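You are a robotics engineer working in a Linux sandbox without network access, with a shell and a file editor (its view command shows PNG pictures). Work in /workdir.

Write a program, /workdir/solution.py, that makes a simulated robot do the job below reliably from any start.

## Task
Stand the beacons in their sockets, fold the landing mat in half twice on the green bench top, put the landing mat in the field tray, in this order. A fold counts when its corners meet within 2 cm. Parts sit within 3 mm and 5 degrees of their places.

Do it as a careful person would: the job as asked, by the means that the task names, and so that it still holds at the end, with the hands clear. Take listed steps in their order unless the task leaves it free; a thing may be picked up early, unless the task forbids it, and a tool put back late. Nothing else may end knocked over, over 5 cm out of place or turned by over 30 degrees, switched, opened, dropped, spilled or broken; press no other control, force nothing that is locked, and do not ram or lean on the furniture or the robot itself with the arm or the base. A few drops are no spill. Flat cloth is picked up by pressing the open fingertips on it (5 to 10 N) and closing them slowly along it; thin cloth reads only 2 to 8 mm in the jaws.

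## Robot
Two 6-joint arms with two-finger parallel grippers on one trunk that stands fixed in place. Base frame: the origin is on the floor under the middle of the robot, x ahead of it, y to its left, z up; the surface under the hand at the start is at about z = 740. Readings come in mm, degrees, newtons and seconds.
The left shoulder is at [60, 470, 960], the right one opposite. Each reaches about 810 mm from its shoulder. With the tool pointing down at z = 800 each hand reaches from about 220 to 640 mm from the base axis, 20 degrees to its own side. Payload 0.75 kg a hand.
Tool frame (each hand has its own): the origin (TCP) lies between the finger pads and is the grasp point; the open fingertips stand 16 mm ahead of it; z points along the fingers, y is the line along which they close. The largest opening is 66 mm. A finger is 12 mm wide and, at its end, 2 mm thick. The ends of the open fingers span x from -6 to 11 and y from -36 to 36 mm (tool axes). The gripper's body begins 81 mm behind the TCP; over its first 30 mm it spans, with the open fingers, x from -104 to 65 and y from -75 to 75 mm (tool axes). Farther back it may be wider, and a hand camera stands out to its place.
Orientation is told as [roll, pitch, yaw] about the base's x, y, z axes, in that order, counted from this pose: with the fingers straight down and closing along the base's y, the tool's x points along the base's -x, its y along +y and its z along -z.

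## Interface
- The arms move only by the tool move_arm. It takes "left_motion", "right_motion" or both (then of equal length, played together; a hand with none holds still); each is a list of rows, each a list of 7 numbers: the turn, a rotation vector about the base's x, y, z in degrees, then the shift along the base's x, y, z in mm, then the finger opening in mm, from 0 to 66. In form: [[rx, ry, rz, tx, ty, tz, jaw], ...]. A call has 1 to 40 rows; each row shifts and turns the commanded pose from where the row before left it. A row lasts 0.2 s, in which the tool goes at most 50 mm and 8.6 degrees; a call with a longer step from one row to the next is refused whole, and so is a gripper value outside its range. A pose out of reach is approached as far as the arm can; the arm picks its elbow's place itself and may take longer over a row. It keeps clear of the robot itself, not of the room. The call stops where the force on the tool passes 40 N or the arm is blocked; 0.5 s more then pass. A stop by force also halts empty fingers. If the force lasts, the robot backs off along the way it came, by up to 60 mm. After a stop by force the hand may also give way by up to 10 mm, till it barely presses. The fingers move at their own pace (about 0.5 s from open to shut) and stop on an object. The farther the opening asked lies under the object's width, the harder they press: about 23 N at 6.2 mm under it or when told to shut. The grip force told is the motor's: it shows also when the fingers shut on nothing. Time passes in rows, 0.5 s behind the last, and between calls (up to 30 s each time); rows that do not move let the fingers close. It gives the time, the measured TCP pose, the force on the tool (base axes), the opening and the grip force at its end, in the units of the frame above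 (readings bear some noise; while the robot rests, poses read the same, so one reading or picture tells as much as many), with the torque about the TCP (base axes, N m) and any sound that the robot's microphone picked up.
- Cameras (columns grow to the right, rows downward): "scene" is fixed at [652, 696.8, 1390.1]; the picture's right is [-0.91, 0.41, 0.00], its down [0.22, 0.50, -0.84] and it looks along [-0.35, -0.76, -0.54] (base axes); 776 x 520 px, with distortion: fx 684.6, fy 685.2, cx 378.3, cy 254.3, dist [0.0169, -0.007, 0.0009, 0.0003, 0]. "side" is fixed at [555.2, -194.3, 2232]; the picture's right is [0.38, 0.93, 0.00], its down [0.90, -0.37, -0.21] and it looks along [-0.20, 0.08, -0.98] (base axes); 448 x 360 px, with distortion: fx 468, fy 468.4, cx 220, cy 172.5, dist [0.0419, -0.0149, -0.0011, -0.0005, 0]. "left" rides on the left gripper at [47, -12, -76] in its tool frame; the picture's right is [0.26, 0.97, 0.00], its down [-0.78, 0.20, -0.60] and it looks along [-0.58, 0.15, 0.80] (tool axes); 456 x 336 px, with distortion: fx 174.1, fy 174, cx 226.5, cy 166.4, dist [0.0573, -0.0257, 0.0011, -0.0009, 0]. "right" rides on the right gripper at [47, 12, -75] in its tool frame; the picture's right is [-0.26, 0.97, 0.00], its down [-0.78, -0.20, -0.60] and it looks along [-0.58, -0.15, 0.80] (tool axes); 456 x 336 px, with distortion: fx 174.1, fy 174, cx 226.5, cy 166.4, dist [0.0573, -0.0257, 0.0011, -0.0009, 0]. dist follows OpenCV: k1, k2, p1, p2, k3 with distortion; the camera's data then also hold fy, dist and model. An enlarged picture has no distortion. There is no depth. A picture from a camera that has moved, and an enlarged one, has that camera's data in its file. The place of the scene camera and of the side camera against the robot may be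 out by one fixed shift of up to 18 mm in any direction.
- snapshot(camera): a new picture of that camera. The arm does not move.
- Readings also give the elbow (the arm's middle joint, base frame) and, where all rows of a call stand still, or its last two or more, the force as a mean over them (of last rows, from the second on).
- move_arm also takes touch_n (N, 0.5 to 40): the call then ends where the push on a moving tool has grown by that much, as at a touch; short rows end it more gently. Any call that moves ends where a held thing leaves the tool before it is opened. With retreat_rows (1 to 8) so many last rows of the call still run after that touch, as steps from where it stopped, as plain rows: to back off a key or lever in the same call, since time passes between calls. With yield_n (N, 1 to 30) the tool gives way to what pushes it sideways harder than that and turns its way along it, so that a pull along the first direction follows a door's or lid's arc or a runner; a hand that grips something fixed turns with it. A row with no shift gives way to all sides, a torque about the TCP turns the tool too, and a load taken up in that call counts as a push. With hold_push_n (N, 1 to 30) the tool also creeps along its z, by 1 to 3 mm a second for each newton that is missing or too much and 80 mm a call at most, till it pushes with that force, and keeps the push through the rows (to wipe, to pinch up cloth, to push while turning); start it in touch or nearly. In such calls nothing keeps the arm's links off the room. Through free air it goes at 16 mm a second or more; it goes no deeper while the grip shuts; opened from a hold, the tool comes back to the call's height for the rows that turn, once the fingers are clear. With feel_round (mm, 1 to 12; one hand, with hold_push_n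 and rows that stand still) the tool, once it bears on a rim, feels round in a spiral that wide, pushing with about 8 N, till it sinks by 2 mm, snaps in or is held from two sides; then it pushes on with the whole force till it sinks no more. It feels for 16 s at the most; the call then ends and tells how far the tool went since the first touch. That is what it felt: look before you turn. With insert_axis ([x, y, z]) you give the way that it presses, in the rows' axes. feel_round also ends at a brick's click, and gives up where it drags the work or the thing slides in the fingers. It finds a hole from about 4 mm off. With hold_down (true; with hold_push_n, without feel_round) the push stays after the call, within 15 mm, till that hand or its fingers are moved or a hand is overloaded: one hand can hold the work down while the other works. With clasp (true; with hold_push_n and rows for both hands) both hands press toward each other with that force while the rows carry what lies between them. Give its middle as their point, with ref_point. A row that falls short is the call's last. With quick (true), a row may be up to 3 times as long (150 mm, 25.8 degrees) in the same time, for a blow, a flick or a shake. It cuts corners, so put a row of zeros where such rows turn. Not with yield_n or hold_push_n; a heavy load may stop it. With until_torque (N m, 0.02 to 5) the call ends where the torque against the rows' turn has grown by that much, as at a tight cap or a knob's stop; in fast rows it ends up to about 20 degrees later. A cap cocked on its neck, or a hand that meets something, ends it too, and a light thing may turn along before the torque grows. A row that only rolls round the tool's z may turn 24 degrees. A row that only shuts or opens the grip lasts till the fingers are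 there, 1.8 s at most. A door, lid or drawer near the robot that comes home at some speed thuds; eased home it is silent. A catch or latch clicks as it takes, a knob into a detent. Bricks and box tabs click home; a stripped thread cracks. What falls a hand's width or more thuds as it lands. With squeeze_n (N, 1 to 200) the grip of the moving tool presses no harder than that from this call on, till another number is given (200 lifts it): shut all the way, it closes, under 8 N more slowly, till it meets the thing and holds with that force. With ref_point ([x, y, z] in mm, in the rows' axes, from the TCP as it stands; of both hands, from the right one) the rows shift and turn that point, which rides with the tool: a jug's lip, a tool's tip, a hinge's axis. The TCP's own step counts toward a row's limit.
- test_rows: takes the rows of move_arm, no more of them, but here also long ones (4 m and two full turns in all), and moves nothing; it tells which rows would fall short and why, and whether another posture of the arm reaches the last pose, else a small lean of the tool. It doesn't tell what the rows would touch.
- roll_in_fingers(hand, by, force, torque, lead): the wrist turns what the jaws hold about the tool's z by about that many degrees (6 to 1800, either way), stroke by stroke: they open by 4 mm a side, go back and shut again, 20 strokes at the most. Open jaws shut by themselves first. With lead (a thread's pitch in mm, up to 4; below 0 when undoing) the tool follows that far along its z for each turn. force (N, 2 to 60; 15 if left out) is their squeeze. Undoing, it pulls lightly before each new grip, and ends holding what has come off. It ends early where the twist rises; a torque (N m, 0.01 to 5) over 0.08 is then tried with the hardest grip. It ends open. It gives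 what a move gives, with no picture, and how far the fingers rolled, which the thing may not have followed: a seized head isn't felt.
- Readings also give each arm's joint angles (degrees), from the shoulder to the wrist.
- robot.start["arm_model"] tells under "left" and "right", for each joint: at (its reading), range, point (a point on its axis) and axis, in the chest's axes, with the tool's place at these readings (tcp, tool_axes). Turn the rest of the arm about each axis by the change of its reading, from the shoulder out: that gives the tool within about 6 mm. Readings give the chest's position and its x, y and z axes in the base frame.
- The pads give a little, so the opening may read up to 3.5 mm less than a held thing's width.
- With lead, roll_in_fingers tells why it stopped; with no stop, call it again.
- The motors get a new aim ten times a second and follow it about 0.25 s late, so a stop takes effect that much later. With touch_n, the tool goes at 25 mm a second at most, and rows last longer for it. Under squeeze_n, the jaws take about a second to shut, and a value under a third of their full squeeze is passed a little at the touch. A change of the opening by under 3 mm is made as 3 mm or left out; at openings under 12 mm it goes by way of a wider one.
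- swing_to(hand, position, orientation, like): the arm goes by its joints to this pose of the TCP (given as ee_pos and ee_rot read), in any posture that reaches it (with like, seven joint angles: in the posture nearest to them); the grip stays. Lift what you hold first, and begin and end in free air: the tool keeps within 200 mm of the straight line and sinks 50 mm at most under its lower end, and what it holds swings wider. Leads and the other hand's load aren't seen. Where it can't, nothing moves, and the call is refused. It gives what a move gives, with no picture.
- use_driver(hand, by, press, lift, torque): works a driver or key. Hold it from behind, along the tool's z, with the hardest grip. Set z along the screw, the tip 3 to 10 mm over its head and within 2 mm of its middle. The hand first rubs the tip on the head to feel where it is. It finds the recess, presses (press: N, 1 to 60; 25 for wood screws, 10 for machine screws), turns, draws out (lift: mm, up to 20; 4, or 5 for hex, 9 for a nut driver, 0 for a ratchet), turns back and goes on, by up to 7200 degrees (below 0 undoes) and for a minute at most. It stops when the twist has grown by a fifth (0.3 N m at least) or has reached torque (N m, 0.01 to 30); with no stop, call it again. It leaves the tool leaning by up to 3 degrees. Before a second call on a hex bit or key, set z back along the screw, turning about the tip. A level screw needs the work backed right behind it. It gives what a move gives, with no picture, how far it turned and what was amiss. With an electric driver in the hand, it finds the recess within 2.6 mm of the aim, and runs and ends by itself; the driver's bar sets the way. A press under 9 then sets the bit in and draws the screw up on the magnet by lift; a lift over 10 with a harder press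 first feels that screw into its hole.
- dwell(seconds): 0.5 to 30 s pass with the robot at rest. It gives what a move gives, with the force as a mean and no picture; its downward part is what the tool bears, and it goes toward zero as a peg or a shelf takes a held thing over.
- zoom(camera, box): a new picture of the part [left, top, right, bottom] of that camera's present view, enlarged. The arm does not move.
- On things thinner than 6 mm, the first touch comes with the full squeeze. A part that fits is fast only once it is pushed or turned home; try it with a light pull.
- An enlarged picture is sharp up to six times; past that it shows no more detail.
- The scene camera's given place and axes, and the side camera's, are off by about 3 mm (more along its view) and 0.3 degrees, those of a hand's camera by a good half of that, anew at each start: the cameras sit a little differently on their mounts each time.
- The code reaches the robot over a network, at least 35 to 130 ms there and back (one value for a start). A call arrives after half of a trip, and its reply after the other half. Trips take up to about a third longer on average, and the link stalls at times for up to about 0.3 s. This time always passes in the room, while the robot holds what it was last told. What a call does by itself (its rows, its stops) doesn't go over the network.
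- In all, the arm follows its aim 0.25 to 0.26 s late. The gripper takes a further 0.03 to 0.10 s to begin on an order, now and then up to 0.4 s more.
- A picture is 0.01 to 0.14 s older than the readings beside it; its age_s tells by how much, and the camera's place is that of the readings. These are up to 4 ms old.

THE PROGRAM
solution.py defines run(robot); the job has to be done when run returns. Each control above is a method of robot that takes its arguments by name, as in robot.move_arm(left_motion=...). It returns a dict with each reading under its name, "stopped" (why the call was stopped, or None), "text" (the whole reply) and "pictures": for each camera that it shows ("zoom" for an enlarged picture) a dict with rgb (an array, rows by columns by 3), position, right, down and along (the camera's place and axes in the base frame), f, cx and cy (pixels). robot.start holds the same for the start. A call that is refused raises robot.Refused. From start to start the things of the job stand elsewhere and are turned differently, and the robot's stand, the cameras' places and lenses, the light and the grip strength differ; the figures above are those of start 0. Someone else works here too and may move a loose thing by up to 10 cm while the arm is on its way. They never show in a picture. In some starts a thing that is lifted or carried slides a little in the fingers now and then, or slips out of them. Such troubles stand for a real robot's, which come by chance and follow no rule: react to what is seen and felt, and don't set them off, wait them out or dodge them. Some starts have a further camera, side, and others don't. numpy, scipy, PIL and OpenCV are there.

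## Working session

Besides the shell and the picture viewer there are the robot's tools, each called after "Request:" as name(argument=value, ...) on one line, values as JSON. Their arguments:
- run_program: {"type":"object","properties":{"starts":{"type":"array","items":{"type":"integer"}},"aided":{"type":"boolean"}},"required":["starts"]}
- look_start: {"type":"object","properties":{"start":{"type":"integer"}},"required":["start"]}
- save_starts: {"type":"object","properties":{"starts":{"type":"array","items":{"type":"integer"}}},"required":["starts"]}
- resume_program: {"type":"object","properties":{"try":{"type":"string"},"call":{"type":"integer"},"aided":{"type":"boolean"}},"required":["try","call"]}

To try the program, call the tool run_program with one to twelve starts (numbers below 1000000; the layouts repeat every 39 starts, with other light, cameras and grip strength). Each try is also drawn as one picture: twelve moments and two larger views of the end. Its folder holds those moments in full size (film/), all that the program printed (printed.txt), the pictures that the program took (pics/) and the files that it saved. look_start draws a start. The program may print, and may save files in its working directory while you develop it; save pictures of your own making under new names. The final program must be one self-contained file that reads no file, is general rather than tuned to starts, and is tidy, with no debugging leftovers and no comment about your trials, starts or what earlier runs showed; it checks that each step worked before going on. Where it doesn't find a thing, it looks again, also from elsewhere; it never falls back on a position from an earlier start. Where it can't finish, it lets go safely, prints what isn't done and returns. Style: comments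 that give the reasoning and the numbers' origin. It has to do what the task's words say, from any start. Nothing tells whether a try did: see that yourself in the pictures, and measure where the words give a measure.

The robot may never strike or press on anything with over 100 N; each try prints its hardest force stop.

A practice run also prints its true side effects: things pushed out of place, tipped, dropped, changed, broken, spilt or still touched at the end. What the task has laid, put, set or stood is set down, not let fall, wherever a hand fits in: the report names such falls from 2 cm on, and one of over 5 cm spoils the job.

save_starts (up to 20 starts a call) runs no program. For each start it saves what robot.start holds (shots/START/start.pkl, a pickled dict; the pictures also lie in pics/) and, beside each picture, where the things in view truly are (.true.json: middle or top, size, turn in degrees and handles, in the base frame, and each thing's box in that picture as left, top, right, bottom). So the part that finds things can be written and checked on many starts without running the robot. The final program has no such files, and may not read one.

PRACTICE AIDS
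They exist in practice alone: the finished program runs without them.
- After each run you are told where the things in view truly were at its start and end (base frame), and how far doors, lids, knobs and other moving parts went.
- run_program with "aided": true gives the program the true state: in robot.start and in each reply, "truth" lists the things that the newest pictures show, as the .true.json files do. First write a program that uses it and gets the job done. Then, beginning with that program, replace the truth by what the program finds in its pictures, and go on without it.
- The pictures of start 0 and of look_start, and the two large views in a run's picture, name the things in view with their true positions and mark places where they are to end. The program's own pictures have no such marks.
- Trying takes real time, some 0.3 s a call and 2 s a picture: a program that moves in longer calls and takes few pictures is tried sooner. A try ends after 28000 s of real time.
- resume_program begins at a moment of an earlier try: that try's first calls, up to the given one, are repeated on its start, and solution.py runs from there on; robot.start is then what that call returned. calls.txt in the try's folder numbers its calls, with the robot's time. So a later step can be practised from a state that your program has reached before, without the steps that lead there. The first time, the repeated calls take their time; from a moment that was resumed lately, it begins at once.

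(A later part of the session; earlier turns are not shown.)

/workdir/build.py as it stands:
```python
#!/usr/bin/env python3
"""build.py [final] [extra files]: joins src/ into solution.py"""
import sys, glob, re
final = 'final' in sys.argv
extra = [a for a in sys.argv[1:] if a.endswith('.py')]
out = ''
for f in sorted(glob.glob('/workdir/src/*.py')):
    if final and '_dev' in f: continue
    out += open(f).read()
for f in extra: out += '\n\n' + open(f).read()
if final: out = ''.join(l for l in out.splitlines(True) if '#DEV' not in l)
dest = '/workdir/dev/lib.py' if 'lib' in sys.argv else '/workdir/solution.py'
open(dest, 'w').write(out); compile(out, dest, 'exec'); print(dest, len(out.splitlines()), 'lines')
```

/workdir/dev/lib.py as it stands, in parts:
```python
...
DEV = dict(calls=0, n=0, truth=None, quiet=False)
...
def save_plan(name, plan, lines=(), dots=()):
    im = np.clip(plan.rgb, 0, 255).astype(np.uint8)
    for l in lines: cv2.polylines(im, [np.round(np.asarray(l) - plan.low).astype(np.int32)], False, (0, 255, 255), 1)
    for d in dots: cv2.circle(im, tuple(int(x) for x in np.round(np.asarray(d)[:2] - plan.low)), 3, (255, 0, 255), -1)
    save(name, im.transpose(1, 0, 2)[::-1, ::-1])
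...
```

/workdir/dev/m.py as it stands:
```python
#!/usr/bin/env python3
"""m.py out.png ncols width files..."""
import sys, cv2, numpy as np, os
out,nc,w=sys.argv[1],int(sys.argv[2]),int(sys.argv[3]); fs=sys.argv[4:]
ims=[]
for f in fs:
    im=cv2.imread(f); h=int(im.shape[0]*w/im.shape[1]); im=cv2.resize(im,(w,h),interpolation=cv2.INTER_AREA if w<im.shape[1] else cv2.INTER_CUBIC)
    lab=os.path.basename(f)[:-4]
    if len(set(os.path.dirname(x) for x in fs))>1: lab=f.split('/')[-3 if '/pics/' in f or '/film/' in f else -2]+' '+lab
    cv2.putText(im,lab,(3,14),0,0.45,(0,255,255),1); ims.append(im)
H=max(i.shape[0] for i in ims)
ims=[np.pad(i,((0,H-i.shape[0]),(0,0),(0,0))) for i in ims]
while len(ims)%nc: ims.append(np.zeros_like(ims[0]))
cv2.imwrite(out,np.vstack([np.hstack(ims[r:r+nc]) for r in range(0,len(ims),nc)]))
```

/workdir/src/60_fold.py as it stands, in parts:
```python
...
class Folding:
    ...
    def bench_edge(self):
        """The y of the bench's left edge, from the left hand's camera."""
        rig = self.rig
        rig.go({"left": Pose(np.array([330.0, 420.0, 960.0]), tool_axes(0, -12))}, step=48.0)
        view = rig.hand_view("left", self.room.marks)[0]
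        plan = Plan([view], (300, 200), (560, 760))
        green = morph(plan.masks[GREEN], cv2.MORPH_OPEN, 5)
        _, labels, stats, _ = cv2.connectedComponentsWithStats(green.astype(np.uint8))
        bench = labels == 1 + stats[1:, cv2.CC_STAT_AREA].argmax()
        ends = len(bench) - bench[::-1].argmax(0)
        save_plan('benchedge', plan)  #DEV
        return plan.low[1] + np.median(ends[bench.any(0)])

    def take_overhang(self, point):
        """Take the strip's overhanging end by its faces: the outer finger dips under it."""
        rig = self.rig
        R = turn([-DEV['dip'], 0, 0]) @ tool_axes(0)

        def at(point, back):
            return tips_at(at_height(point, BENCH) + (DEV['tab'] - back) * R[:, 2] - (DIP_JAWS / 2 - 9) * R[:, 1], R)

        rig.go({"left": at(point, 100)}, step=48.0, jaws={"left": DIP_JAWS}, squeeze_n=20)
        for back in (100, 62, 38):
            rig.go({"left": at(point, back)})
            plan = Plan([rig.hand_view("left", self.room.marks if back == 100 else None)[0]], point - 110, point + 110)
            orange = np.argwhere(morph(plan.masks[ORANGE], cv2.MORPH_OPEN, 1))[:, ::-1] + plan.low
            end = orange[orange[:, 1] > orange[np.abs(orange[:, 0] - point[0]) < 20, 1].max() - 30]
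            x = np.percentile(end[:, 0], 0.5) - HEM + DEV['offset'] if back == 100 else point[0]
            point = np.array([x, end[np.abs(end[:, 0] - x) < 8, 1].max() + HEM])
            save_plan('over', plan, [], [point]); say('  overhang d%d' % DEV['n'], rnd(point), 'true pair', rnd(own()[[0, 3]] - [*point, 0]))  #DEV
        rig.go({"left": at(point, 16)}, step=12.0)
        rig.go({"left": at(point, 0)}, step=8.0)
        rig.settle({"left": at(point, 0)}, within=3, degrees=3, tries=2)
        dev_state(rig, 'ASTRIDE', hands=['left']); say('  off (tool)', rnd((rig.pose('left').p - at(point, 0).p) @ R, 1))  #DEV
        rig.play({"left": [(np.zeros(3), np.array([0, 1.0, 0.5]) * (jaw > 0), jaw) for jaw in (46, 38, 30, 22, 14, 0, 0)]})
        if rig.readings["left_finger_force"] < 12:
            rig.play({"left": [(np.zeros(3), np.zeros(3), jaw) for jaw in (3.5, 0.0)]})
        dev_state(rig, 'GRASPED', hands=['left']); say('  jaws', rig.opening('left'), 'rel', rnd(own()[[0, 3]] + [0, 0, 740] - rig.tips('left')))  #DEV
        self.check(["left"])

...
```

```bash
cd /workdir && python3 - <<'EOF'
s = open('src/60_fold.py').read()
a, b = s.index('        _, labels, stats, _ = cv2.connectedComponentsWithStats(green'), s.index('    def take_overhang')
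s = s[:a] + '''        ends = len(green) - green[::-1].argmax(0)
        seen = green.any(0) & plan.known[np.minimum(ends + 12, len(green) - 1), np.arange(len(ends))]
        save_plan('benchedge', plan)  #DEV
        return plan.low[1] + np.median(ends[seen])

''' + s[b:]
open('src/60_fold.py', 'w').write(s)
EOF
./build.py dev/e28.py && python3 dev/mock.py 0 2 && grep -vE "^ [0-9]+ t=" /tmp/mock/log.txt | tail -40 | cut -c1-170; ls shots | head -70 | tr '\n' ' '; python3 dev/m.py view/a.png 3 500 shots/{1,3,6,7,11,14}/pics/*scene.png
```

```text
/workdir/solution.py 1730 lines
GAVE UP the mat was not found
GAVE UP the mat was not found
  overhang d62 [385, 558] true pair [[-76, -2, 0], [-76, -2, 0]]
  overhang d63 [385, 558] true pair [[-76, -2, 0], [-76, -2, 0]]
ASTRIDE [[309, 556, 0], [308, 212, 0], [308, 212, 0], [309, 556, 0]] tips [[385, 535, 0], [235, -625, 294]] far 344 open 0.5
  off (tool) [0.0, 0.0, 0.0]
GRASPED [[309, 556, 0], [308, 212, 0], [308, 212, 0], [309, 556, 0]] tips [[385, 540, 3], [235, -625, 294]] far 344 open 0.5
  jaws 1.7 rel [[-76, 17, -3], [-76, 17, -3]]
ARC90 [[309, 556, 0], [308, 212, 0], [308, 212, 0], [309, 556, 0]] tips [[385, 383, 148], [235, -625, 294]] far 344 open 0.5
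  rel [[-76, 173, -148], [-76, 173, -148]]
ARC135 [[309, 556, 0], [308, 212, 0], [308, 212, 0], [309, 556, 0]] tips [[385, 278, 105], [235, -625, 294]] far 344 open 0.5
  rel [[-76, 278, -105], [-76, 278, -105]]
  TRUE mat [[308, 213, 740], [308, 213, 740], [308, 213, 740], [308, 213, 740]] top 750 open 0.5
H62 [[308, 212, 0], [308, 212, 0], [308, 212, 0], [308, 212, 0]] tips [[385, 255, 62], [235, -625, 294]] far 0 open 0.5
  rel [[-76, -43, -62], [-76, -43, -62]]
H32 [[308, 212, 0], [308, 212, 0], [308, 212, 0], [308, 212, 0]] tips [[385, 239, 32], [235, -625, 294]] far 0 open 0.5
  rel [[-76, -27, -32], [-76, -27, -32]]
PLACED [[308, 212, 0], [308, 212, 0], [308, 212, 0], [308, 212, 0]] tips [[385, 227, 12], [235, -625, 294]] far 0 open 0.5
  rel [[-76, -15, -12], [-76, -15, -12], [-76, -15, -12], [-76, -15, -12]] offset 76
RELEASED [[308, 212, 0], [308, 212, 0], [308, 212, 0], [308, 212, 0]] tips [[385, 198, 46], [235, -625, 294]] far 0 open 0.5
mat [[463, 215], [462, 383], [309, 383], [309, 215]] area 0.21 True
F2 [[308, 212, 0], [308, 212, 0], [308, 212, 0], [308, 212, 0]] tips [[235, 625, 294], [235, -625, 294]] far 0 open 0.5
F2= [[0, 0, 0], [0, 0, 0], [0, 0, 0], [0, 0, 0]] at [308, 212] spread 0 flat 0 open 0.5
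  fit d65 left [-0.0,-0.0,-0.0] [0,0,0] sd[1.0,1.1,0.8,3,3,2] 34/44
SLIDE [386, 269, 741] [-1, -319, 0] went [-1, -319, 0] z 0.4
  TRUE mat [[308, -106, 740], [308, -106, 740], [308, -106, 740], [308, -106, 740]] top 750 open 0.5
mat [[463, -104], [463, 64], [309, 64], [309, -105]] area 0.21 True
MOVED [[308, -107, 0], [308, -107, 0], [308, -107, 0], [308, -107, 0]] tips [[235, 625, 294], [235, -625, 294]] far 0 open 0.5
MOVED= [[0, 0, 0], [0, 0, 0], [0, 0, 0], [0, 0, 0]] at [308, -107] spread 0 flat 0 open 0.5
  fit d67 right [0.0,0.0,0.0] [0,0,0] sd[1.0,1.1,0.9,3,2,2] 36/40
  edge d68 off -1.5
  fit d69 right [-0.0,0.0,-0.0] [0,0,0] sd[1.0,1.1,0.9,3,2,2] 32/32
  edge d70 off -0.0
  LEVEL right z 0.3 off -1.0 [(2.8, 0), (2.1, 0), (1.4, 0), (0.7, 0), (0.0, -40)]
PINCH [('right', 1.7, 16, 0, [386, -81, 760])]
TAKEN [[308, -107, 0], [308, -107, 0], [308, -107, 0], [308, -107, 0]] tips [[235, 625, 294], [386, -81, 20]] far 0 open 0.5
S0= [[0, 0, 0], [0, 0, 0], [0, 0, 0], [0, 0, 0]] at [308, -107] spread 0 flat 0 open 0.5
RIM [[308, -107, 0], [308, -107, 0], [308, -107, 0], [308, -107, 0]] tips [[235, 625, 294], [425, -240, 33]] far 0 open 0.5
S1= [[0, 0, 0], [0, 0, 0], [0, 0, 0], [0, 0, 0]] at [308, -107] spread 0 flat 0 open 0.5
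THERE [[308, -107, 0], [308, -107, 0], [308, -107, 0], [308, -107, 0]] tips [[235, 625, 294], [438, -541, 16]] far 0 open 0.5
S2= [[0, 0, 0], [0, 0, 0], [0, 0, 0], [0, 0, 0]] at [308, -107] spread 0 flat 0 open 0.5
GAVE UP the mat was not found
0 1 10 1000 1001 11 117 118 12 123456 13 14 15 16 17 18 19 2 20 21 22 23 24 25 26 27 271828 28 29 3 30 31 31337 32 33 34 35 36 37 38 39 4 40 41 42 4242 5 500000 5003 6 654321 7 77777 78 79 8 80 9 999999 
```

View /workdir/view/a.png

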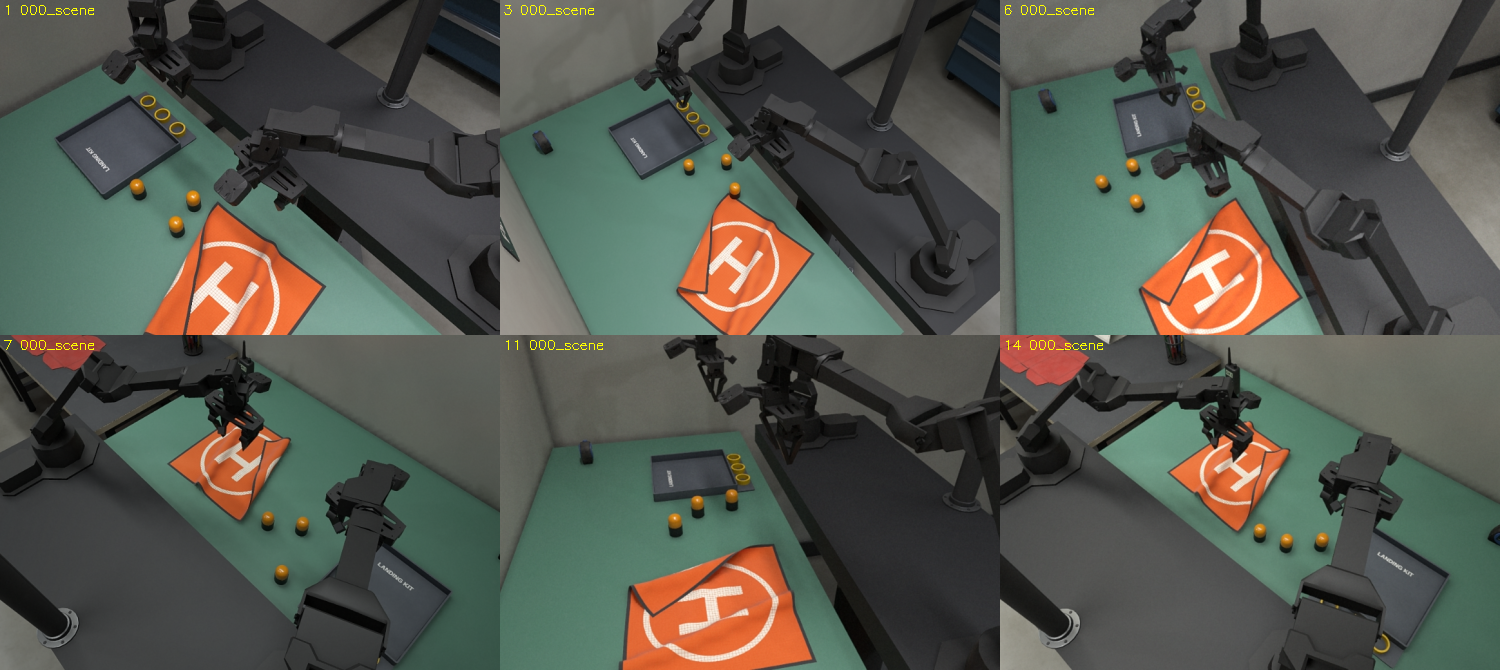

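Request:
run_program(starts=[1,17,3,6,7,20,11,14,16,19,24,33], aided=true)

```text
start 1: the program ran to its end; ended at 212 s after 226 calls; force stops 0; side effects: none; picture: runs/040_start1/film.png
truly, at the start (base frame, mm): landing beacon middle [468.0, -121.0, 769.0], turned 71.0 degrees; landing beacon middle [392.0, -150.0, 769.0], turned -169.0 degrees; landing beacon middle [476.0, -273.0, 769.0], turned -33.0 degrees; landing mat middle [494.0, 86.0, 746.0], its own corners [[301.0, 219.0, 740.0], [343.0, -115.0, 753.0], [621.0, 99.0, 741.0], [659.0, 259.0, 740.0]], 81% lying open; green bench top top [548.0, -120.0, 740.0], turned -90.0 degrees; field tray top [426.0, -445.0, 744.0], turned -90.0 degrees; field tray middle [399.0, -445.0, 754.0], turned -90.0 degrees
truly, at the end (base frame, mm): landing beacon middle [277.0, -374.0, 773.0], turned 72.0 degrees; landing beacon middle [277.0, -446.0, 773.0], turned -169.0 degrees; landing beacon middle [277.0, -519.0, 773.0], turned -32.0 degrees; landing mat middle [371.0, 318.0, 752.0], its own corners [[315.0, 207.0, 749.0], [355.0, 231.0, 741.0], [311.0, 234.0, 740.0], [325.0, 393.0, 741.0]], 25% lying open; green bench top top [548.0, -120.0, 740.0], turned -90.0 degrees; field tray top [430.0, -446.0, 744.0], turned -90.0 degrees; field tray middle [403.0, -446.0, 754.0], turned -90.0 degrees
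GAVE UP fold 2

start 17: the program ran to its end; ended at 324 s after 304 calls; force stops 0; side effects: none; picture: runs/040_start17/film.png
truly, at the start (base frame, mm): landing beacon middle [424.0, -99.0, 769.0], turned 54.0 degrees; landing beacon middle [465.0, -223.0, 769.0], turned 15.0 degrees; landing beacon middle [271.0, -117.0, 769.0], turned -71.0 degrees; landing mat middle [494.0, 101.0, 746.0], its own corners [[324.0, 262.0, 740.0], [314.0, -74.0, 753.0], [621.0, 95.0, 741.0], [683.0, 245.0, 740.0]], 81% lying open; green bench top top [548.0, -120.0, 740.0], turned -90.0 degrees; field tray top [426.0, -445.0, 744.0], turned -90.0 degrees; field tray middle [399.0, -445.0, 754.0], turned -90.0 degrees
truly, at the end (base frame, mm): landing beacon middle [276.0, -374.0, 773.0], turned 52.0 degrees; landing beacon middle [276.0, -519.0, 773.0], turned 15.0 degrees; landing beacon middle [276.0, -446.0, 773.0], turned -71.0 degrees; landing mat middle [439.0, -493.0, 751.0], its own corners [[361.0, -412.0, 749.0], [386.0, -440.0, 744.0], [390.0, -447.0, 744.0], [378.0, -431.0, 762.0]], 17% lying open; green bench top top [548.0, -120.0, 740.0], turned -90.0 degrees; field tray top [428.0, -446.0, 744.0], turned -90.0 degrees; field tray middle [401.0, -446.0, 754.0], turned -90.0 degrees
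truly, parts that move: red spares box lid flap turns from 90 (shut) to 0 (open) degrees: 0 at the start, 0 to 0 on the way, 0 at the end

start 3: the program ran to its end; ended at 276 s after 272 calls; force stops 0; side effects: none; picture: runs/040_start3/film.png
truly, at the start (base frame, mm): landing beacon middle [329.0, -92.0, 770.0], turned -7.0 degrees; landing beacon middle [402.0, -257.0, 769.0], turned 87.0 degrees; landing beacon middle [287.0, -202.0, 769.0], turned 90.0 degrees; landing mat middle [461.0, 110.0, 746.0], its own corners [[249.0, 216.0, 740.0], [343.0, -113.0, 740.0], [581.0, 135.0, 741.0], [598.0, 306.0, 740.0]], 84% lying open; green bench top top [548.0, -120.0, 740.0], turned -90.0 degrees; field tray top [426.0, -445.0, 744.0], turned -90.0 degrees; field tray middle [399.0, -445.0, 754.0], turned -90.0 degrees
truly, at the end (base frame, mm): landing beacon middle [272.0, -366.0, 773.0], turned -6.0 degrees; landing beacon middle [270.0, -508.0, 773.0], turned 89.0 degrees; landing beacon middle [272.0, -436.0, 773.0], turned 89.0 degrees; landing mat middle [432.0, -494.0, 756.0], its own corners [[427.0, -559.0, 757.0], [423.0, -561.0, 744.0], [443.0, -372.0, 752.0], [406.0, -543.0, 795.0]], 18% lying open; green bench top top [548.0, -120.0, 740.0], turned -90.0 degrees; field tray top [425.0, -439.0, 744.0], turned -91.0 degrees; field tray middle [398.0, -439.0, 754.0], turned -91.0 degrees

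start 6: the program ran to its end; ended at 313 s after 303 calls; force stops 0; side effects: none; picture: runs/040_start6/film.png
truly, at the start (base frame, mm): landing beacon middle [551.0, -129.0, 769.0], turned 43.0 degrees; landing beacon middle [634.0, -231.0, 769.0], turned -40.0 degrees; landing beacon middle [537.0, -257.0, 769.0], turned 158.0 degrees; landing mat middle [409.0, 155.0, 746.0], its own corners [[208.0, 274.0, 740.0], [273.0, -57.0, 751.0], [534.0, 176.0, 741.0], [562.0, 339.0, 740.0]], 82% lying open; green bench top top [548.0, -120.0, 740.0], turned -90.0 degrees; field tray top [426.0, -445.0, 744.0], turned -90.0 degrees; field tray middle [399.0, -445.0, 754.0], turned -90.0 degrees
truly, at the end (base frame, mm): landing beacon middle [275.0, -373.0, 773.0], turned 44.0 degrees; landing beacon middle [275.0, -444.0, 773.0], turned -40.0 degrees; landing beacon middle [274.0, -516.0, 773.0], turned 159.0 degrees; landing mat middle [430.0, -429.0, 756.0], its own corners [[360.0, -417.0, 744.0], [394.0, -306.0, 769.0], [394.0, -291.0, 766.0], [401.0, -449.0, 761.0]], 20% lying open; green bench top top [548.0, -120.0, 740.0], turned -90.0 degrees; field tray top [428.0, -445.0, 744.0], turned -90.0 degrees; field tray middle [401.0, -445.0, 754.0], turned -90.0 degrees
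Trying again: the beacon is no longer where it stood

start 7: the program ran to its end; ended at 224 s after 224 calls; force stops 6, the hardest at 51 N; side effects: none; picture: runs/040_start7/film.png
truly, at the start (base frame, mm): landing beacon middle [272.0, -239.0, 769.0], turned 27.0 degrees; landing beacon middle [366.0, -99.0, 769.0], turned -70.0 degrees; landing beacon middle [423.0, -178.0, 769.0], turned 81.0 degrees; landing mat middle [480.0, 147.0, 746.0], its own corners [[300.0, 297.0, 740.0], [312.0, -40.0, 753.0], [608.0, 149.0, 741.0], [660.0, 304.0, 740.0]], 81% lying open; green bench top top [548.0, -120.0, 740.0], turned -90.0 degrees; field tray top [426.0, -445.0, 744.0], turned -90.0 degrees; field tray middle [399.0, -445.0, 754.0], turned -90.0 degrees
truly, at the end (base frame, mm): landing beacon middle [275.0, -517.0, 773.0], turned 21.0 degrees; landing beacon middle [274.0, -373.0, 773.0], turned -71.0 degrees; landing beacon middle [275.0, -445.0, 773.0], turned 77.0 degrees; landing mat middle [394.0, 256.0, 751.0], its own corners [[373.0, 171.0, 741.0], [331.0, 197.0, 741.0], [310.0, 199.0, 745.0], [385.0, 242.0, 789.0]], 18% lying open; green bench top top [548.0, -120.0, 740.0], turned -90.0 degrees; field tray top [427.0, -445.0, 744.0], turned -90.0 degrees; field tray middle [400.0, -445.0, 754.0], turned -90.0 degrees
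truly, parts that move: red spares box lid flap turns from 90 (shut) to 0 (open) degrees: 0 at the start, 0 to 0 on the way, 0 at the end
GAVE UP fold 2

start 20: the program ran to its end; ended at 224 s after 249 calls; force stops 0; side effects: none; picture: runs/040_start20/film.png
truly, at the start (base frame, mm): landing beacon middle [581.0, -246.0, 769.0], turned 111.0 degrees; landing beacon middle [480.0, -294.0, 769.0], turned 92.0 degrees; landing beacon middle [421.0, -218.0, 769.0], turned 106.0 degrees; landing mat middle [477.0, 102.0, 746.0], its own corners [[311.0, 267.0, 740.0], [294.0, -69.0, 752.0], [604.0, 93.0, 741.0], [670.0, 243.0, 740.0]], 82% lying open; green bench top top [548.0, -170.0, 740.0], turned -90.0 degrees; field tray top [426.0, -495.0, 744.0], turned -90.0 degrees; field tray middle [399.0, -495.0, 754.0], turned -90.0 degrees
truly, at the end (base frame, mm): landing beacon middle [269.0, -416.0, 773.0], turned 110.0 degrees; landing beacon middle [268.0, -560.0, 773.0], turned 91.0 degrees; landing beacon middle [268.0, -488.0, 773.0], turned 106.0 degrees; landing mat middle [354.0, 246.0, 748.0], its own corners [[292.0, 150.0, 740.0], [317.0, 188.0, 741.0], [314.0, 184.0, 740.0], [315.0, 223.0, 750.0]], 22% lying open; green bench top top [548.0, -170.0, 740.0], turned -90.0 degrees; field tray top [421.0, -489.0, 744.0], turned -90.0 degrees; field tray middle [394.0, -489.0, 754.0], turned -90.0 degrees
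GAVE UP fold 2

start 11: the program ran to its end; ended at 416 s after 409 calls; force stops 1, the hardest at 40 N; side effects: none; picture: runs/040_start11/film.png
truly, at the start (base frame, mm): landing beacon middle [335.0, -239.0, 769.0], turned 69.0 degrees; landing beacon middle [434.0, -226.0, 769.0], turned 67.0 degrees; landing beacon middle [502.0, -154.0, 769.0], turned 67.0 degrees; landing mat middle [448.0, 129.0, 746.0], its own corners [[281.0, 293.0, 740.0], [266.0, -44.0, 751.0], [574.0, 120.0, 741.0], [640.0, 271.0, 740.0]], 82% lying open; green bench top top [548.0, -120.0, 740.0], turned -90.0 degrees; field tray top [426.0, -445.0, 744.0], turned -90.0 degrees; field tray middle [399.0, -445.0, 754.0], turned -90.0 degrees
truly, at the end (base frame, mm): landing beacon middle [275.0, -508.0, 773.0], turned 72.0 degrees; landing beacon middle [278.0, -437.0, 773.0], turned 68.0 degrees; landing beacon middle [280.0, -365.0, 773.0], turned 129.0 degrees; landing mat middle [437.0, -488.0, 754.0], its own corners [[405.0, -555.0, 754.0], [455.0, -504.0, 745.0], [405.0, -345.0, 746.0], [368.0, -560.0, 757.0]], 17% lying open; green bench top top [548.0, -120.0, 740.0], turned -90.0 degrees; field tray top [431.0, -443.0, 744.0], turned -92.0 degrees; field tray middle [404.0, -442.0, 754.0], turned -92.0 degrees

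start 14: the program ran to its end; ended at 258 s after 269 calls; force stops 1, the hardest at 40 N; side effects: none; picture: runs/040_start14/film.png
truly, at the start (base frame, mm): landing beacon middle [407.0, -307.0, 769.0], turned -122.0 degrees; landing beacon middle [339.0, -234.0, 769.0], turned -28.0 degrees; landing beacon middle [316.0, -157.0, 769.0], turned 126.0 degrees; landing mat middle [469.0, 65.0, 746.0], its own corners [[307.0, 235.0, 740.0], [281.0, -102.0, 751.0], [596.0, 51.0, 741.0], [665.0, 204.0, 740.0]], 82% lying open; green bench top top [548.0, -170.0, 740.0], turned -90.0 degrees; field tray top [426.0, -495.0, 744.0], turned -90.0 degrees; field tray middle [399.0, -495.0, 754.0], turned -90.0 degrees
truly, at the end (base frame, mm): landing beacon middle [273.0, -568.0, 773.0], turned -122.0 degrees; landing beacon middle [274.0, -495.0, 773.0], turned -14.0 degrees; landing beacon middle [273.0, -424.0, 773.0], turned 126.0 degrees; landing mat middle [426.0, -506.0, 755.0], its own corners [[395.0, -448.0, 762.0], [390.0, -469.0, 745.0], [425.0, -461.0, 744.0], [349.0, -487.0, 744.0]], 16% lying open; green bench top top [548.0, -170.0, 740.0], turned -90.0 degrees; field tray top [426.0, -495.0, 744.0], turned -90.0 degrees; field tray middle [399.0, -495.0, 754.0], turned -90.0 degrees
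truly, parts that move: red spares box lid flap turns from 90 (shut) to 0 (open) degrees: 0 at the start, 0 to 0 on the way, 0 at the end

start 16: the program ran to its end; ended at 322 s after 317 calls; force stops 0; side effects: none; picture: runs/040_start16/film.png
truly, at the start (base frame, mm): landing beacon middle [328.0, -244.0, 769.0], turned -168.0 degrees; landing beacon middle [367.0, -95.0, 769.0], turned 20.0 degrees; landing beacon middle [492.0, -114.0, 769.0], turned 45.0 degrees; landing mat middle [456.0, 183.0, 746.0], its own corners [[251.0, 296.0, 740.0], [327.0, -33.0, 752.0], [581.0, 209.0, 741.0], [603.0, 371.0, 740.0]], 82% lying open; green bench top top [548.0, -120.0, 740.0], turned -90.0 degrees; field tray top [426.0, -445.0, 744.0], turned -90.0 degrees; field tray middle [399.0, -445.0, 754.0], turned -90.0 degrees
truly, at the end (base frame, mm): landing beacon middle [273.0, -538.0, 773.0], turned -167.0 degrees; landing beacon middle [272.0, -466.0, 773.0], turned 19.0 degrees; landing beacon middle [271.0, -394.0, 773.0], turned 46.0 degrees; landing mat middle [448.0, -438.0, 756.0], its own corners [[373.0, -415.0, 744.0], [383.0, -377.0, 751.0], [460.0, -327.0, 788.0], [387.0, -465.0, 744.0]], 18% lying open; green bench top top [548.0, -120.0, 740.0], turned -90.0 degrees; field tray top [425.0, -464.0, 744.0], turned -89.0 degrees; field tray middle [398.0, -464.0, 754.0], turned -89.0 degrees
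Trying again: the beacon is no longer where it stood

start 19: the program ran to its end; ended at 287 s after 274 calls; force stops 1, the hardest at 40 N; side effects: none; picture: runs/040_start19/film.png
truly, at the start (base frame, mm): landing beacon middle [316.0, -177.0, 769.0], turned -125.0 degrees; landing beacon middle [485.0, -252.0, 769.0], turned 173.0 degrees; landing beacon middle [488.0, -166.0, 769.0], turned -165.0 degrees; landing mat middle [478.0, 93.0, 746.0], its own corners [[282.0, 221.0, 740.0], [333.0, -113.0, 753.0], [604.0, 109.0, 741.0], [638.0, 269.0, 740.0]], 81% lying open; green bench top top [548.0, -120.0, 740.0], turned -90.0 degrees; field tray top [426.0, -445.0, 744.0], turned -90.0 degrees; field tray middle [399.0, -445.0, 754.0], turned -90.0 degrees
truly, at the end (base frame, mm): landing beacon middle [275.0, -518.0, 773.0], turned -124.0 degrees; landing beacon middle [275.0, -446.0, 773.0], turned 157.0 degrees; landing beacon middle [275.0, -373.0, 773.0], turned -165.0 degrees; landing mat middle [441.0, -472.0, 750.0], its own corners [[397.0, -391.0, 761.0], [368.0, -456.0, 745.0], [367.0, -437.0, 744.0], [414.0, -387.0, 748.0]], 19% lying open; green bench top top [548.0, -120.0, 740.0], turned -90.0 degrees; field tray top [428.0, -446.0, 744.0], turned -90.0 degrees; field tray middle [401.0, -446.0, 754.0], turned -90.0 degrees
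truly, parts that move: red spares box lid flap turns from 90 (shut) to 0 (open) degrees: 0 at the start, 0 to 0 on the way, 0 at the end

start 24: the program ran to its end; ended at 281 s after 274 calls; force stops 1, the hardest at 40 N; side effects: none; picture: runs/040_start24/film.png
truly, at the start (base frame, mm): landing beacon middle [364.0, -251.0, 769.0], turned 166.0 degrees; landing beacon middle [421.0, -139.0, 769.0], turned 14.0 degrees; landing beacon middle [504.0, -220.0, 769.0], turned 31.0 degrees; landing mat middle [472.0, 88.0, 746.0], its own corners [[341.0, 282.0, 740.0], [258.0, -44.0, 752.0], [594.0, 55.0, 741.0], [688.0, 189.0, 740.0]], 81% lying open; green bench top top [548.0, -120.0, 740.0], turned -90.0 degrees; field tray top [426.0, -445.0, 744.0], turned -90.0 degrees; field tray middle [399.0, -445.0, 754.0], turned -90.0 degrees
truly, at the end (base frame, mm): landing beacon middle [273.0, -516.0, 773.0], turned 166.0 degrees; landing beacon middle [273.0, -372.0, 773.0], turned 14.0 degrees; landing beacon middle [274.0, -444.0, 773.0], turned 31.0 degrees; landing mat middle [435.0, -484.0, 754.0], its own corners [[390.0, -565.0, 781.0], [401.0, -573.0, 765.0], [358.0, -364.0, 744.0], [395.0, -537.0, 781.0]], 20% lying open; green bench top top [548.0, -120.0, 740.0], turned -90.0 degrees; field tray top [426.0, -445.0, 744.0], turned -90.0 degrees; field tray middle [399.0, -445.0, 754.0], turned -90.0 degrees
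truly, parts that move: red spares box lid flap turns from 90 (shut) to 0 (open) degrees: 0 at the start, 0 to 0 on the way, 0 at the end

start 33: the program ran to its end; ended at 302 s after 293 calls; force stops 0; side effects: none; picture: runs/040_start33/film.png
truly, at the start (base frame, mm): landing beacon middle [564.0, -150.0, 769.0], turned -107.0 degrees; landing beacon middle [364.0, -136.0, 769.0], turned 24.0 degrees; landing beacon middle [494.0, -253.0, 769.0], turned 145.0 degrees; landing mat middle [409.0, 142.0, 746.0], its own corners [[268.0, 329.0, 740.0], [203.0, -2.0, 751.0], [533.0, 114.0, 741.0], [620.0, 254.0, 740.0]], 81% lying open; green bench top top [548.0, -120.0, 740.0], turned -90.0 degrees; field tray top [426.0, -445.0, 744.0], turned -90.0 degrees; field tray middle [399.0, -445.0, 754.0], turned -90.0 degrees
truly, at the end (base frame, mm): landing beacon middle [274.0, -372.0, 773.0], turned -106.0 degrees; landing beacon middle [273.0, -443.0, 773.0], turned 23.0 degrees; landing beacon middle [274.0, -516.0, 773.0], turned 144.0 degrees; landing mat middle [434.0, -438.0, 758.0], its own corners [[429.0, -403.0, 749.0], [415.0, -347.0, 744.0], [493.0, -305.0, 783.0], [358.0, -463.0, 747.0]], 16% lying open; green bench top top [548.0, -120.0, 740.0], turned -90.0 degrees; field tray top [426.0, -445.0, 744.0], turned -90.0 degrees; field tray middle [399.0, -444.0, 754.0], turned -90.0 degrees
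```

```bash
cd /workdir && for s in 1 17 3 6 7 20 11 14 16 19 24 33; do echo "== $s"; grep -E "^(VAR|FOLD1|EDGE|SLIDE|  over |  jaws|  off|F2=|MOVED=|S[012]=|IN=|GAVE)" runs/040_start$s/log.txt | cut -c1-170; grep -A1 "^PLACED" runs/040_start$s/log.txt | grep rel; done
```

```text
== 1
VAR 38 15 8 far 36.0
FOLD1 err [-46, 10, 2] [27, 14, -4] open 0.41
EDGE 530 true 526
SLIDE [380, 216, 741] [5, 287, 0] went [5, 282, -1] z -0.6
  over [22, -5] errs [[-50, 27, -5], [44, -2, -3]]
  off (tool) [0.7, 0.1, -0.0]
  jaws 3.6 rel [[-31, 31, 10], [20, 4, -1]]
F2= [[-12, -59, 9], [28, -35, 1], [-16, -32, 0], [-1, 127, 1]] at [325, 262] spread 186 flat 186 open 0.25
GAVE UP fold 2
  rel [[-36, -38, 0], [14, -15, -10], [-29, -12, -11], [-15, 140, 3]] offset 6
== 17
VAR 58 15 8 far 50.0
FOLD1 err [5, 3, 4] [6, -2, 0] open 0.41
EDGE 541 true 534
SLIDE [398, 222, 741] [-13, 292, 0] went [-10, 286, 1] z 3.4
  over [13, 0] errs [[6, 13, -9], [9, -7, 0]]
  off (tool) [0.0, 0.5, 0.8]
  jaws 7.5 rel [[-27, 39, 3], [-29, 22, 3]]
F2= [[-1, -23, 8], [15, 5, 0], [-2, 12, 0], [-13, 6, 15]] at [329, 219] spread 36 flat 35 open 0.2
SLIDE [390, 267, 741] [-5, -317, 0] went [-2, -314, -2] z 2.2
MOVED= [[-28, 13, 1], [25, -13, 0], [8, 5, 0], [-4, -6, 25]] at [304, -52] spread 59 flat 59 open 0.2
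S0= [[-31, 6, 4], [24, -12, 0], [10, 8, 0], [-3, -1, 27]] at [331, -59] spread 59 flat 59 open 0.17
S1= [[-17, 20, 4], [6, -7, 0], [13, -11, 0], [-3, -3, 22]] at [360, -149] spread 43 flat 43 open 0.15
S2= [[-18, 21, 8], [8, -8, 4], [11, -15, 4], [-1, 2, 23]] at [373, -430] spread 46 flat 45 open 0.16
IN= [[-18, 21, 9], [7, -8, 4], [11, -15, 4], [-1, 2, 22]] at [373, -429] spread 46 flat 45 open 0.17
  rel [[-39, -47, 1], [-19, -22, -12], [-34, -14, -12], [-43, -15, 11]] offset 28
== 3
VAR 76 15 8 open 64.0
FOLD1 err [4, -1, 14] [7, 1, -4] open 0.44
EDGE 527 true 523
SLIDE [374, 221, 741] [11, 279, 0] went [10, 277, 1] z 1.0
  over [9, -2] errs [[6, 11, 12], [15, 1, -10]]
  off (tool) [-0.3, 0.2, 0.5]
  jaws 2.0 rel [[-65, 7, 11], [-71, -4, -1]]
F2= [[21, 1, 3], [1, -5, 0], [-18, -2, 1], [-4, 6, 32]] at [320, 213] spread 40 flat 40 open 0.23
SLIDE [378, 262, 741] [7, -312, 0] went [11, -307, -2] z 1.2
MOVED= [[23, -9, 1], [0, -12, 0], [-19, 22, 1], [-4, -1, 33]] at [333, -78] spread 52 flat 52 open 0.21
S0= [[19, 1, 15], [11, -17, 0], [-40, 6, 0], [9, 11, 63]] at [352, -89] spread 80 flat 59 open 0.17
S1= [[25, -26, 40], [27, -43, 28], [-62, 83, 5], [11, -15, 90]] at [386, -240] spread 155 flat 153 open 0.16
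S2= [[-3, -49, 23], [-1, -52, 12], [23, 136, 13], [-18, -36, 61]] at [423, -517] spread 189 flat 189 open 0.18
IN= [[2, -50, 17], [-2, -52, 4], [18, 137, 12], [-19, -34, 55]] at [422, -516] spread 191 flat 191 open 0.18
  rel [[-35, -6, -8], [-60, -16, -14], [-79, -12, -13], [-67, -6, 21]] offset 68
== 6
VAR 38 23 8 far 36.0
SLIDE [542, 255, 741] [45, -3, 0] went [43, -4, 0] z 3.7
SLIDE [577, 264, 741] [25, -2, 0] went [23, -6, 0] z 4.8
FOLD1 err [6, -2, 6] [-3, 6, 1] open 0.38
EDGE 531 true 530
SLIDE [398, 224, 741] [-13, 285, 0] went [-10, 280, -1] z 0.0
  over [25, -6] errs [[1, 31, 4], [3, 6, 1]]
  off (tool) [-0.8, -0.5, 0.3]
  jaws 28.8 rel [[-38, 44, 18], [-42, 10, 12]]
F2= [[26, -29, 6], [-11, 5, 1], [-17, 4, 0], [3, 19, 23]] at [337, 217] spread 56 flat 54 open 0.21
SLIDE [396, 267, 741] [-11, -317, 0] went [-7, -312, 0] z 3.1
MOVED= [[24, -32, 5], [-10, 5, 0], [-16, 11, 0], [3, 17, 21]] at [325, -89] spread 58 flat 58 open 0.21
S0= [[25, -32, 1], [-12, 5, 0], [-19, 11, 0], [5, 17, 19]] at [343, -89] spread 61 flat 61 open 0.2
S1= [[-7, -52, 0], [-11, 38, 0], [-16, 57, 0], [35, -43, 25]] at [346, -123] spread 115 flat 112 open 0.18
S2= [[-29, -56, 4], [9, 66, 24], [6, 73, 20], [14, -82, 25]] at [380, -365] spread 155 flat 155 open 0.19
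IN= [[-28, -51, 4], [7, 59, 30], [7, 75, 26], [14, -83, 22]] at [378, -366] spread 158 flat 158 open 0.2
  rel [[-20, -41, 29], [-38, -23, -10], [-44, -24, -11], [-14, 6, 17]] offset 40
== 7
VAR 58 23 8 far 36.0
FOLD1 err [0, -7, 2] [16, 2, 1] open 0.41
EDGE 504 true 528
SLIDE [388, 225, 741] [-3, 257, 0] went [1, 253, -1] z -0.4
  over [31, 17] errs [[3, 14, 3], [19, 0, 1]]
  off (tool) [0.0, 4.8, 0.2]
  jaws 53.8 rel [[-72, 30, 13], [-76, 15, 10]]
F2= [[23, -31, 1], [-19, -5, 0], [-40, -3, 4], [35, 40, 49]] at [350, 202] spread 98 flat 87 open 0.18
GAVE UP fold 2
  rel [[-19, -54, -1], [-65, -23, -10], [-84, -22, -6], [-4, 10, 31]] offset 74
== 20
VAR 76 23 8 far 50.0
FOLD1 err [-24, 38, 17] [9, 10, 1] open 0.43
EDGE 478 true 473
SLIDE [398, 210, 741] [-13, 246, 0] went [-10, 244, 0] z 2.8
  over [40, -23] errs [[-17, 63, 2], [-1, 12, 1]]
  off (tool) [-2.1, -1.9, -2.0]
  jaws 14.1 rel [[-36, 54, 2], [-29, -9, 4]]
F2= [[-18, -36, 0], [8, 2, 1], [4, -2, 0], [6, 37, 10]] at [312, 180] spread 77 flat 77 open 0.22
GAVE UP fold 2
  rel [[-59, -60, -9], [-36, -22, -10], [-39, -27, -11], [-36, 11, -2]] offset 32
== 11
VAR 38 15 22 open 64.0
FOLD1 err [5, 6, 5] [2, 2, 1] open 0.44
EDGE 535 true 530
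SLIDE [374, 211, 741] [11, 297, 0] went [12, 294, 1] z 2.6
  over [23, 6] errs [[5, 17, 10], [6, 4, -1]]
  off (tool) [1.1, -0.3, -0.1]
  jaws 1.9 rel [[-10, 16, 17], [-11, 5, 9]]
F2= [[-6, -10, 12], [18, 1, 1], [4, -1, 0], [-16, 10, 8]] at [298, 207] spread 36 flat 35 open 0.22
SLIDE [365, 254, 741] [20, -304, 0] went [28, -301, 0] z 3.3
MOVED= [[-12, -11, 0], [20, 0, 0], [7, 5, 0], [-14, 6, 5]] at [319, -83] spread 35 flat 35 open 0.21
S0= [[9, -20, 2], [23, 0, 0], [-16, 4, 0], [-15, 15, 54]] at [342, -84] spread 68 flat 42 open 0.14
S1= [[12, -44, 3], [38, -12, 3], [-35, 115, 2], [-15, -59, 70]] at [390, -213] spread 188 flat 175 open 0.14
S2= [[-1, -57, 14], [44, -24, 7], [-2, 139, 7], [-41, -57, 47]] at [408, -483] spread 204 flat 200 open 0.16
IN= [[-4, -64, 14], [47, -13, 5], [-3, 146, 6], [-41, -69, 17]] at [407, -491] spread 219 flat 218 open 0.17
  rel [[-27, -19, 18], [1, -20, -11], [-14, -22, -12], [-29, -7, 9]] offset 10
== 14
VAR 58 15 22 far 36.0
FOLD1 err [-13, 1, 7] [10, -4, 0] open 0.43
EDGE 484 true 477
SLIDE [376, 220, 741] [9, 237, 0] went [12, 232, -1] z -0.6
  over [16, 9] errs [[-18, 7, 12], [11, -2, 0]]
  off (tool) [-0.5, 0.5, 0.0]
  jaws 5.0 rel [[-52, 18, 21], [-26, 5, 9]]
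F2= [[13, -22, 1], [-4, 7, 0], [-15, 11, 0], [7, 4, 17]] at [335, 151] spread 44 flat 44 open 0.21
SLIDE [393, 200, 741] [-8, -250, 0] went [-5, -245, 2] z 5.4
MOVED= [[16, -20, 8], [-6, 6, 0], [-13, 13, 0], [4, 2, 13]] at [328, -87] spread 44 flat 43 open 0.21
S0= [[6, -23, 7], [-3, 8, 0], [-13, 13, 0], [10, 3, 13]] at [352, -91] spread 41 flat 41 open 0.19
S1= [[7, 15, 0], [4, -5, 7], [2, 5, 2], [-12, -14, 18]] at [356, -221] spread 39 flat 35 open 0.16
S2= [[4, 19, 22], [0, -5, 6], [37, 5, 4], [-41, -19, 4]] at [386, -470] spread 80 flat 80 open 0.16
IN= [[5, 18, 22], [0, -3, 5], [35, 5, 4], [-41, -21, 4]] at [383, -469] spread 80 flat 80 open 0.16
  rel [[-14, -46, -12], [-32, -19, -12], [-44, -15, -12], [-22, -17, 15]] offset 39
== 16
VAR 76 15 22 far 36.0
FOLD1 err [-79, -33, -5] [19, 7, 1] open 0.34
EDGE 527 true 523
SLIDE [394, 239, 741] [-9, 261, 0] went [-9, 258, -1] z -2.1
  over [10, 30] errs [[-87, -20, 14], [24, 0, -1]]
  off (tool) [0.4, -0.1, 1.7]
  jaws 1.8 rel [[-74, 9, -3], [9, 10, 15]]
F2= [[-13, -14, 0], [3, 6, 1], [-25, 8, 0], [36, 1, 8]] at [366, 211] spread 62 flat 61 open 0.16
SLIDE [401, 255, 741] [-16, -305, 0] went [-14, -300, 2] z 3.6
MOVED= [[-12, -17, 0], [7, 6, 1], [-24, 15, 0], [29, -4, 14]] at [346, -83] spread 58 flat 56 open 0.15
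S0= [[-14, -20, 0], [5, 3, 0], [-28, 12, 0], [36, 6, 9]] at [382, -78] spread 65 flat 64 open 0.15
S1= [[-43, -22, 0], [-16, 17, 9], [68, 86, 36], [-9, -81, 3]] at [403, -146] spread 186 flat 183 open 0.18
S2= [[-29, -18, 4], [-19, 22, 10], [60, 69, 49], [-13, -72, 5]] at [397, -403] spread 165 flat 159 open 0.18
IN= [[-28, -19, 4], [-18, 19, 11], [59, 69, 48], [-14, -69, 4]] at [396, -402] spread 163 flat 157 open 0.18
  rel [[-34, -39, -11], [-19, -18, -10], [-46, -15, -11], [12, -20, 22]] offset 32
== 19
VAR 38 23 22 far 50.0
FOLD1 err [4, 5, 1] [5, -1, 0] open 0.44
EDGE 538 true 534
SLIDE [384, 209, 741] [1, 307, 0] went [2, 302, 1] z 3.4
  over [12, -5] errs [[4, 17, -1], [23, -2, -3]]
  off (tool) [0.5, -0.2, 0.4]
  jaws 21.6 rel [[-7, 27, 22], [-13, 14, 7]]
F2= [[-17, 7, 28], [26, -9, 0], [-1, -9, 1], [-8, 11, 23]] at [328, 224] spread 54 flat 46 open 0.22
SLIDE [388, 266, 741] [-3, -316, 0] went [-1, -312, 0] z 3.7
MOVED= [[-14, 8, 5], [12, -21, 0], [0, 0, 1], [1, 13, 14]] at [306, -14] spread 39 flat 39 open 0.21
S0= [[-13, 6, 10], [11, -20, 0], [0, 1, 1], [2, 13, 15]] at [321, -31] spread 37 flat 35 open 0.17
S1= [[-1, 13, 16], [-6, -27, 0], [-6, -8, 1], [12, 22, 7]] at [365, -152] spread 53 flat 52 open 0.17
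S2= [[9, 27, 20], [-18, -38, 5], [-19, -19, 4], [28, 30, 6]] at [385, -413] spread 82 flat 82 open 0.2
IN= [[10, 27, 21], [-18, -38, 5], [-19, -19, 4], [27, 31, 8]] at [384, -413] spread 83 flat 83 open 0.19
  rel [[-32, -15, 19], [6, -28, -10], [-20, -27, -13], [-29, -8, 3]] offset 10
== 24
VAR 58 23 22 open 64.0
FOLD1 err [10, 1, 11] [2, 1, 1] open 0.4
EDGE 536 true 527
SLIDE [373, 223, 741] [12, 291, 0] went [9, 288, 2] z 1.4
  over [26, -13] errs [[19, 39, -1], [4, 2, 1]]
  off (tool) [-3.0, -2.3, -4.2]
  jaws 12.2 rel [[-19, 39, 9], [-40, -1, 5]]
F2= [[-8, -25, 10], [11, -1, 0], [2, 5, 0], [-6, 20, 30]] at [312, 212] spread 49 flat 45 open 0.21
SLIDE [376, 260, 741] [9, -310, 0] went [12, -307, -1] z 1.0
MOVED= [[-13, -24, 10], [10, -3, 0], [4, 5, 0], [0, 21, 31]] at [310, -77] spread 51 flat 47 open 0.2
S0= [[-9, -33, 16], [11, -5, 34], [-9, -5, 0], [6, 42, 42]] at [324, -98] spread 81 flat 76 open 0.18
S1= [[23, -68, 45], [23, -41, 60], [-49, 99, 0], [3, 11, 58]] at [368, -237] spread 187 flat 182 open 0.18
S2= [[2, -62, 43], [10, -61, 33], [-29, 139, 4], [17, -15, 37]] at [387, -505] spread 208 flat 205 open 0.2
IN= [[4, -55, 41], [15, -63, 25], [-28, 146, 4], [9, -27, 41]] at [386, -513] spread 214 flat 213 open 0.2
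  rel [[-42, -52, 1], [-26, -28, -12], [-34, -23, -12], [-23, 17, 23]] offset 30
== 33
VAR 76 23 22 far 36.0
SLIDE [578, 162, 741] [45, 20, 0] went [42, 14, 0] z 5.3
FOLD1 err [23, 0, 1] [-1, 4, 0] open 0.41
EDGE 528 true 524
SLIDE [387, 211, 741] [-2, 295, 0] went [-4, 289, 0] z -1.5
  over [35, 24] errs [[-29, 11, 16], [1, 0, 0]]
  off (tool) [0.4, -0.1, -1.0]
  jaws 13.2 rel [[-79, 63, 18], [-51, 49, 11]]
F2= [[-15, -30, 1], [2, 10, 0], [-3, 17, 0], [15, 4, 42]] at [317, 229] spread 61 flat 48 open 0.22
SLIDE [375, 267, 741] [10, -317, 0] went [14, -313, -2] z -2.0
MOVED= [[9, 46, 10], [-3, -13, 0], [-6, -3, 1], [1, -30, 29]] at [321, -42] spread 79 flat 77 open 0.2
S0= [[5, 43, 8], [-4, -10, 0], [-9, 1, 0], [9, -33, 25]] at [343, -59] spread 78 flat 76 open 0.18
S1= [[10, -10, 23], [-16, -18, 0], [43, 111, 12], [-36, -82, 1]] at [393, -128] spread 209 flat 209 open 0.16
S2= [[3, -22, 9], [-1, 36, 4], [61, 75, 41], [-63, -89, 12]] at [429, -381] spread 207 flat 205 open 0.15
IN= [[5, -24, 9], [-9, 33, 4], [69, 75, 43], [-66, -84, 7]] at [428, -385] spread 211 flat 208 open 0.16
  rel [[-80, -62, -10], [-64, -24, -11], [-68, -17, -11], [-47, 8, 36]] offset 65
```

```bash
cd /workdir && ./build.py lib >/dev/null && python3 dev/kv.py 4 400 0 $(for s in 1 17 3 6 7 20 11 14 16 19 24 33; do ls runs/040_start$s/k*_F2.pkl; done)
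```

```text
(no output)
```

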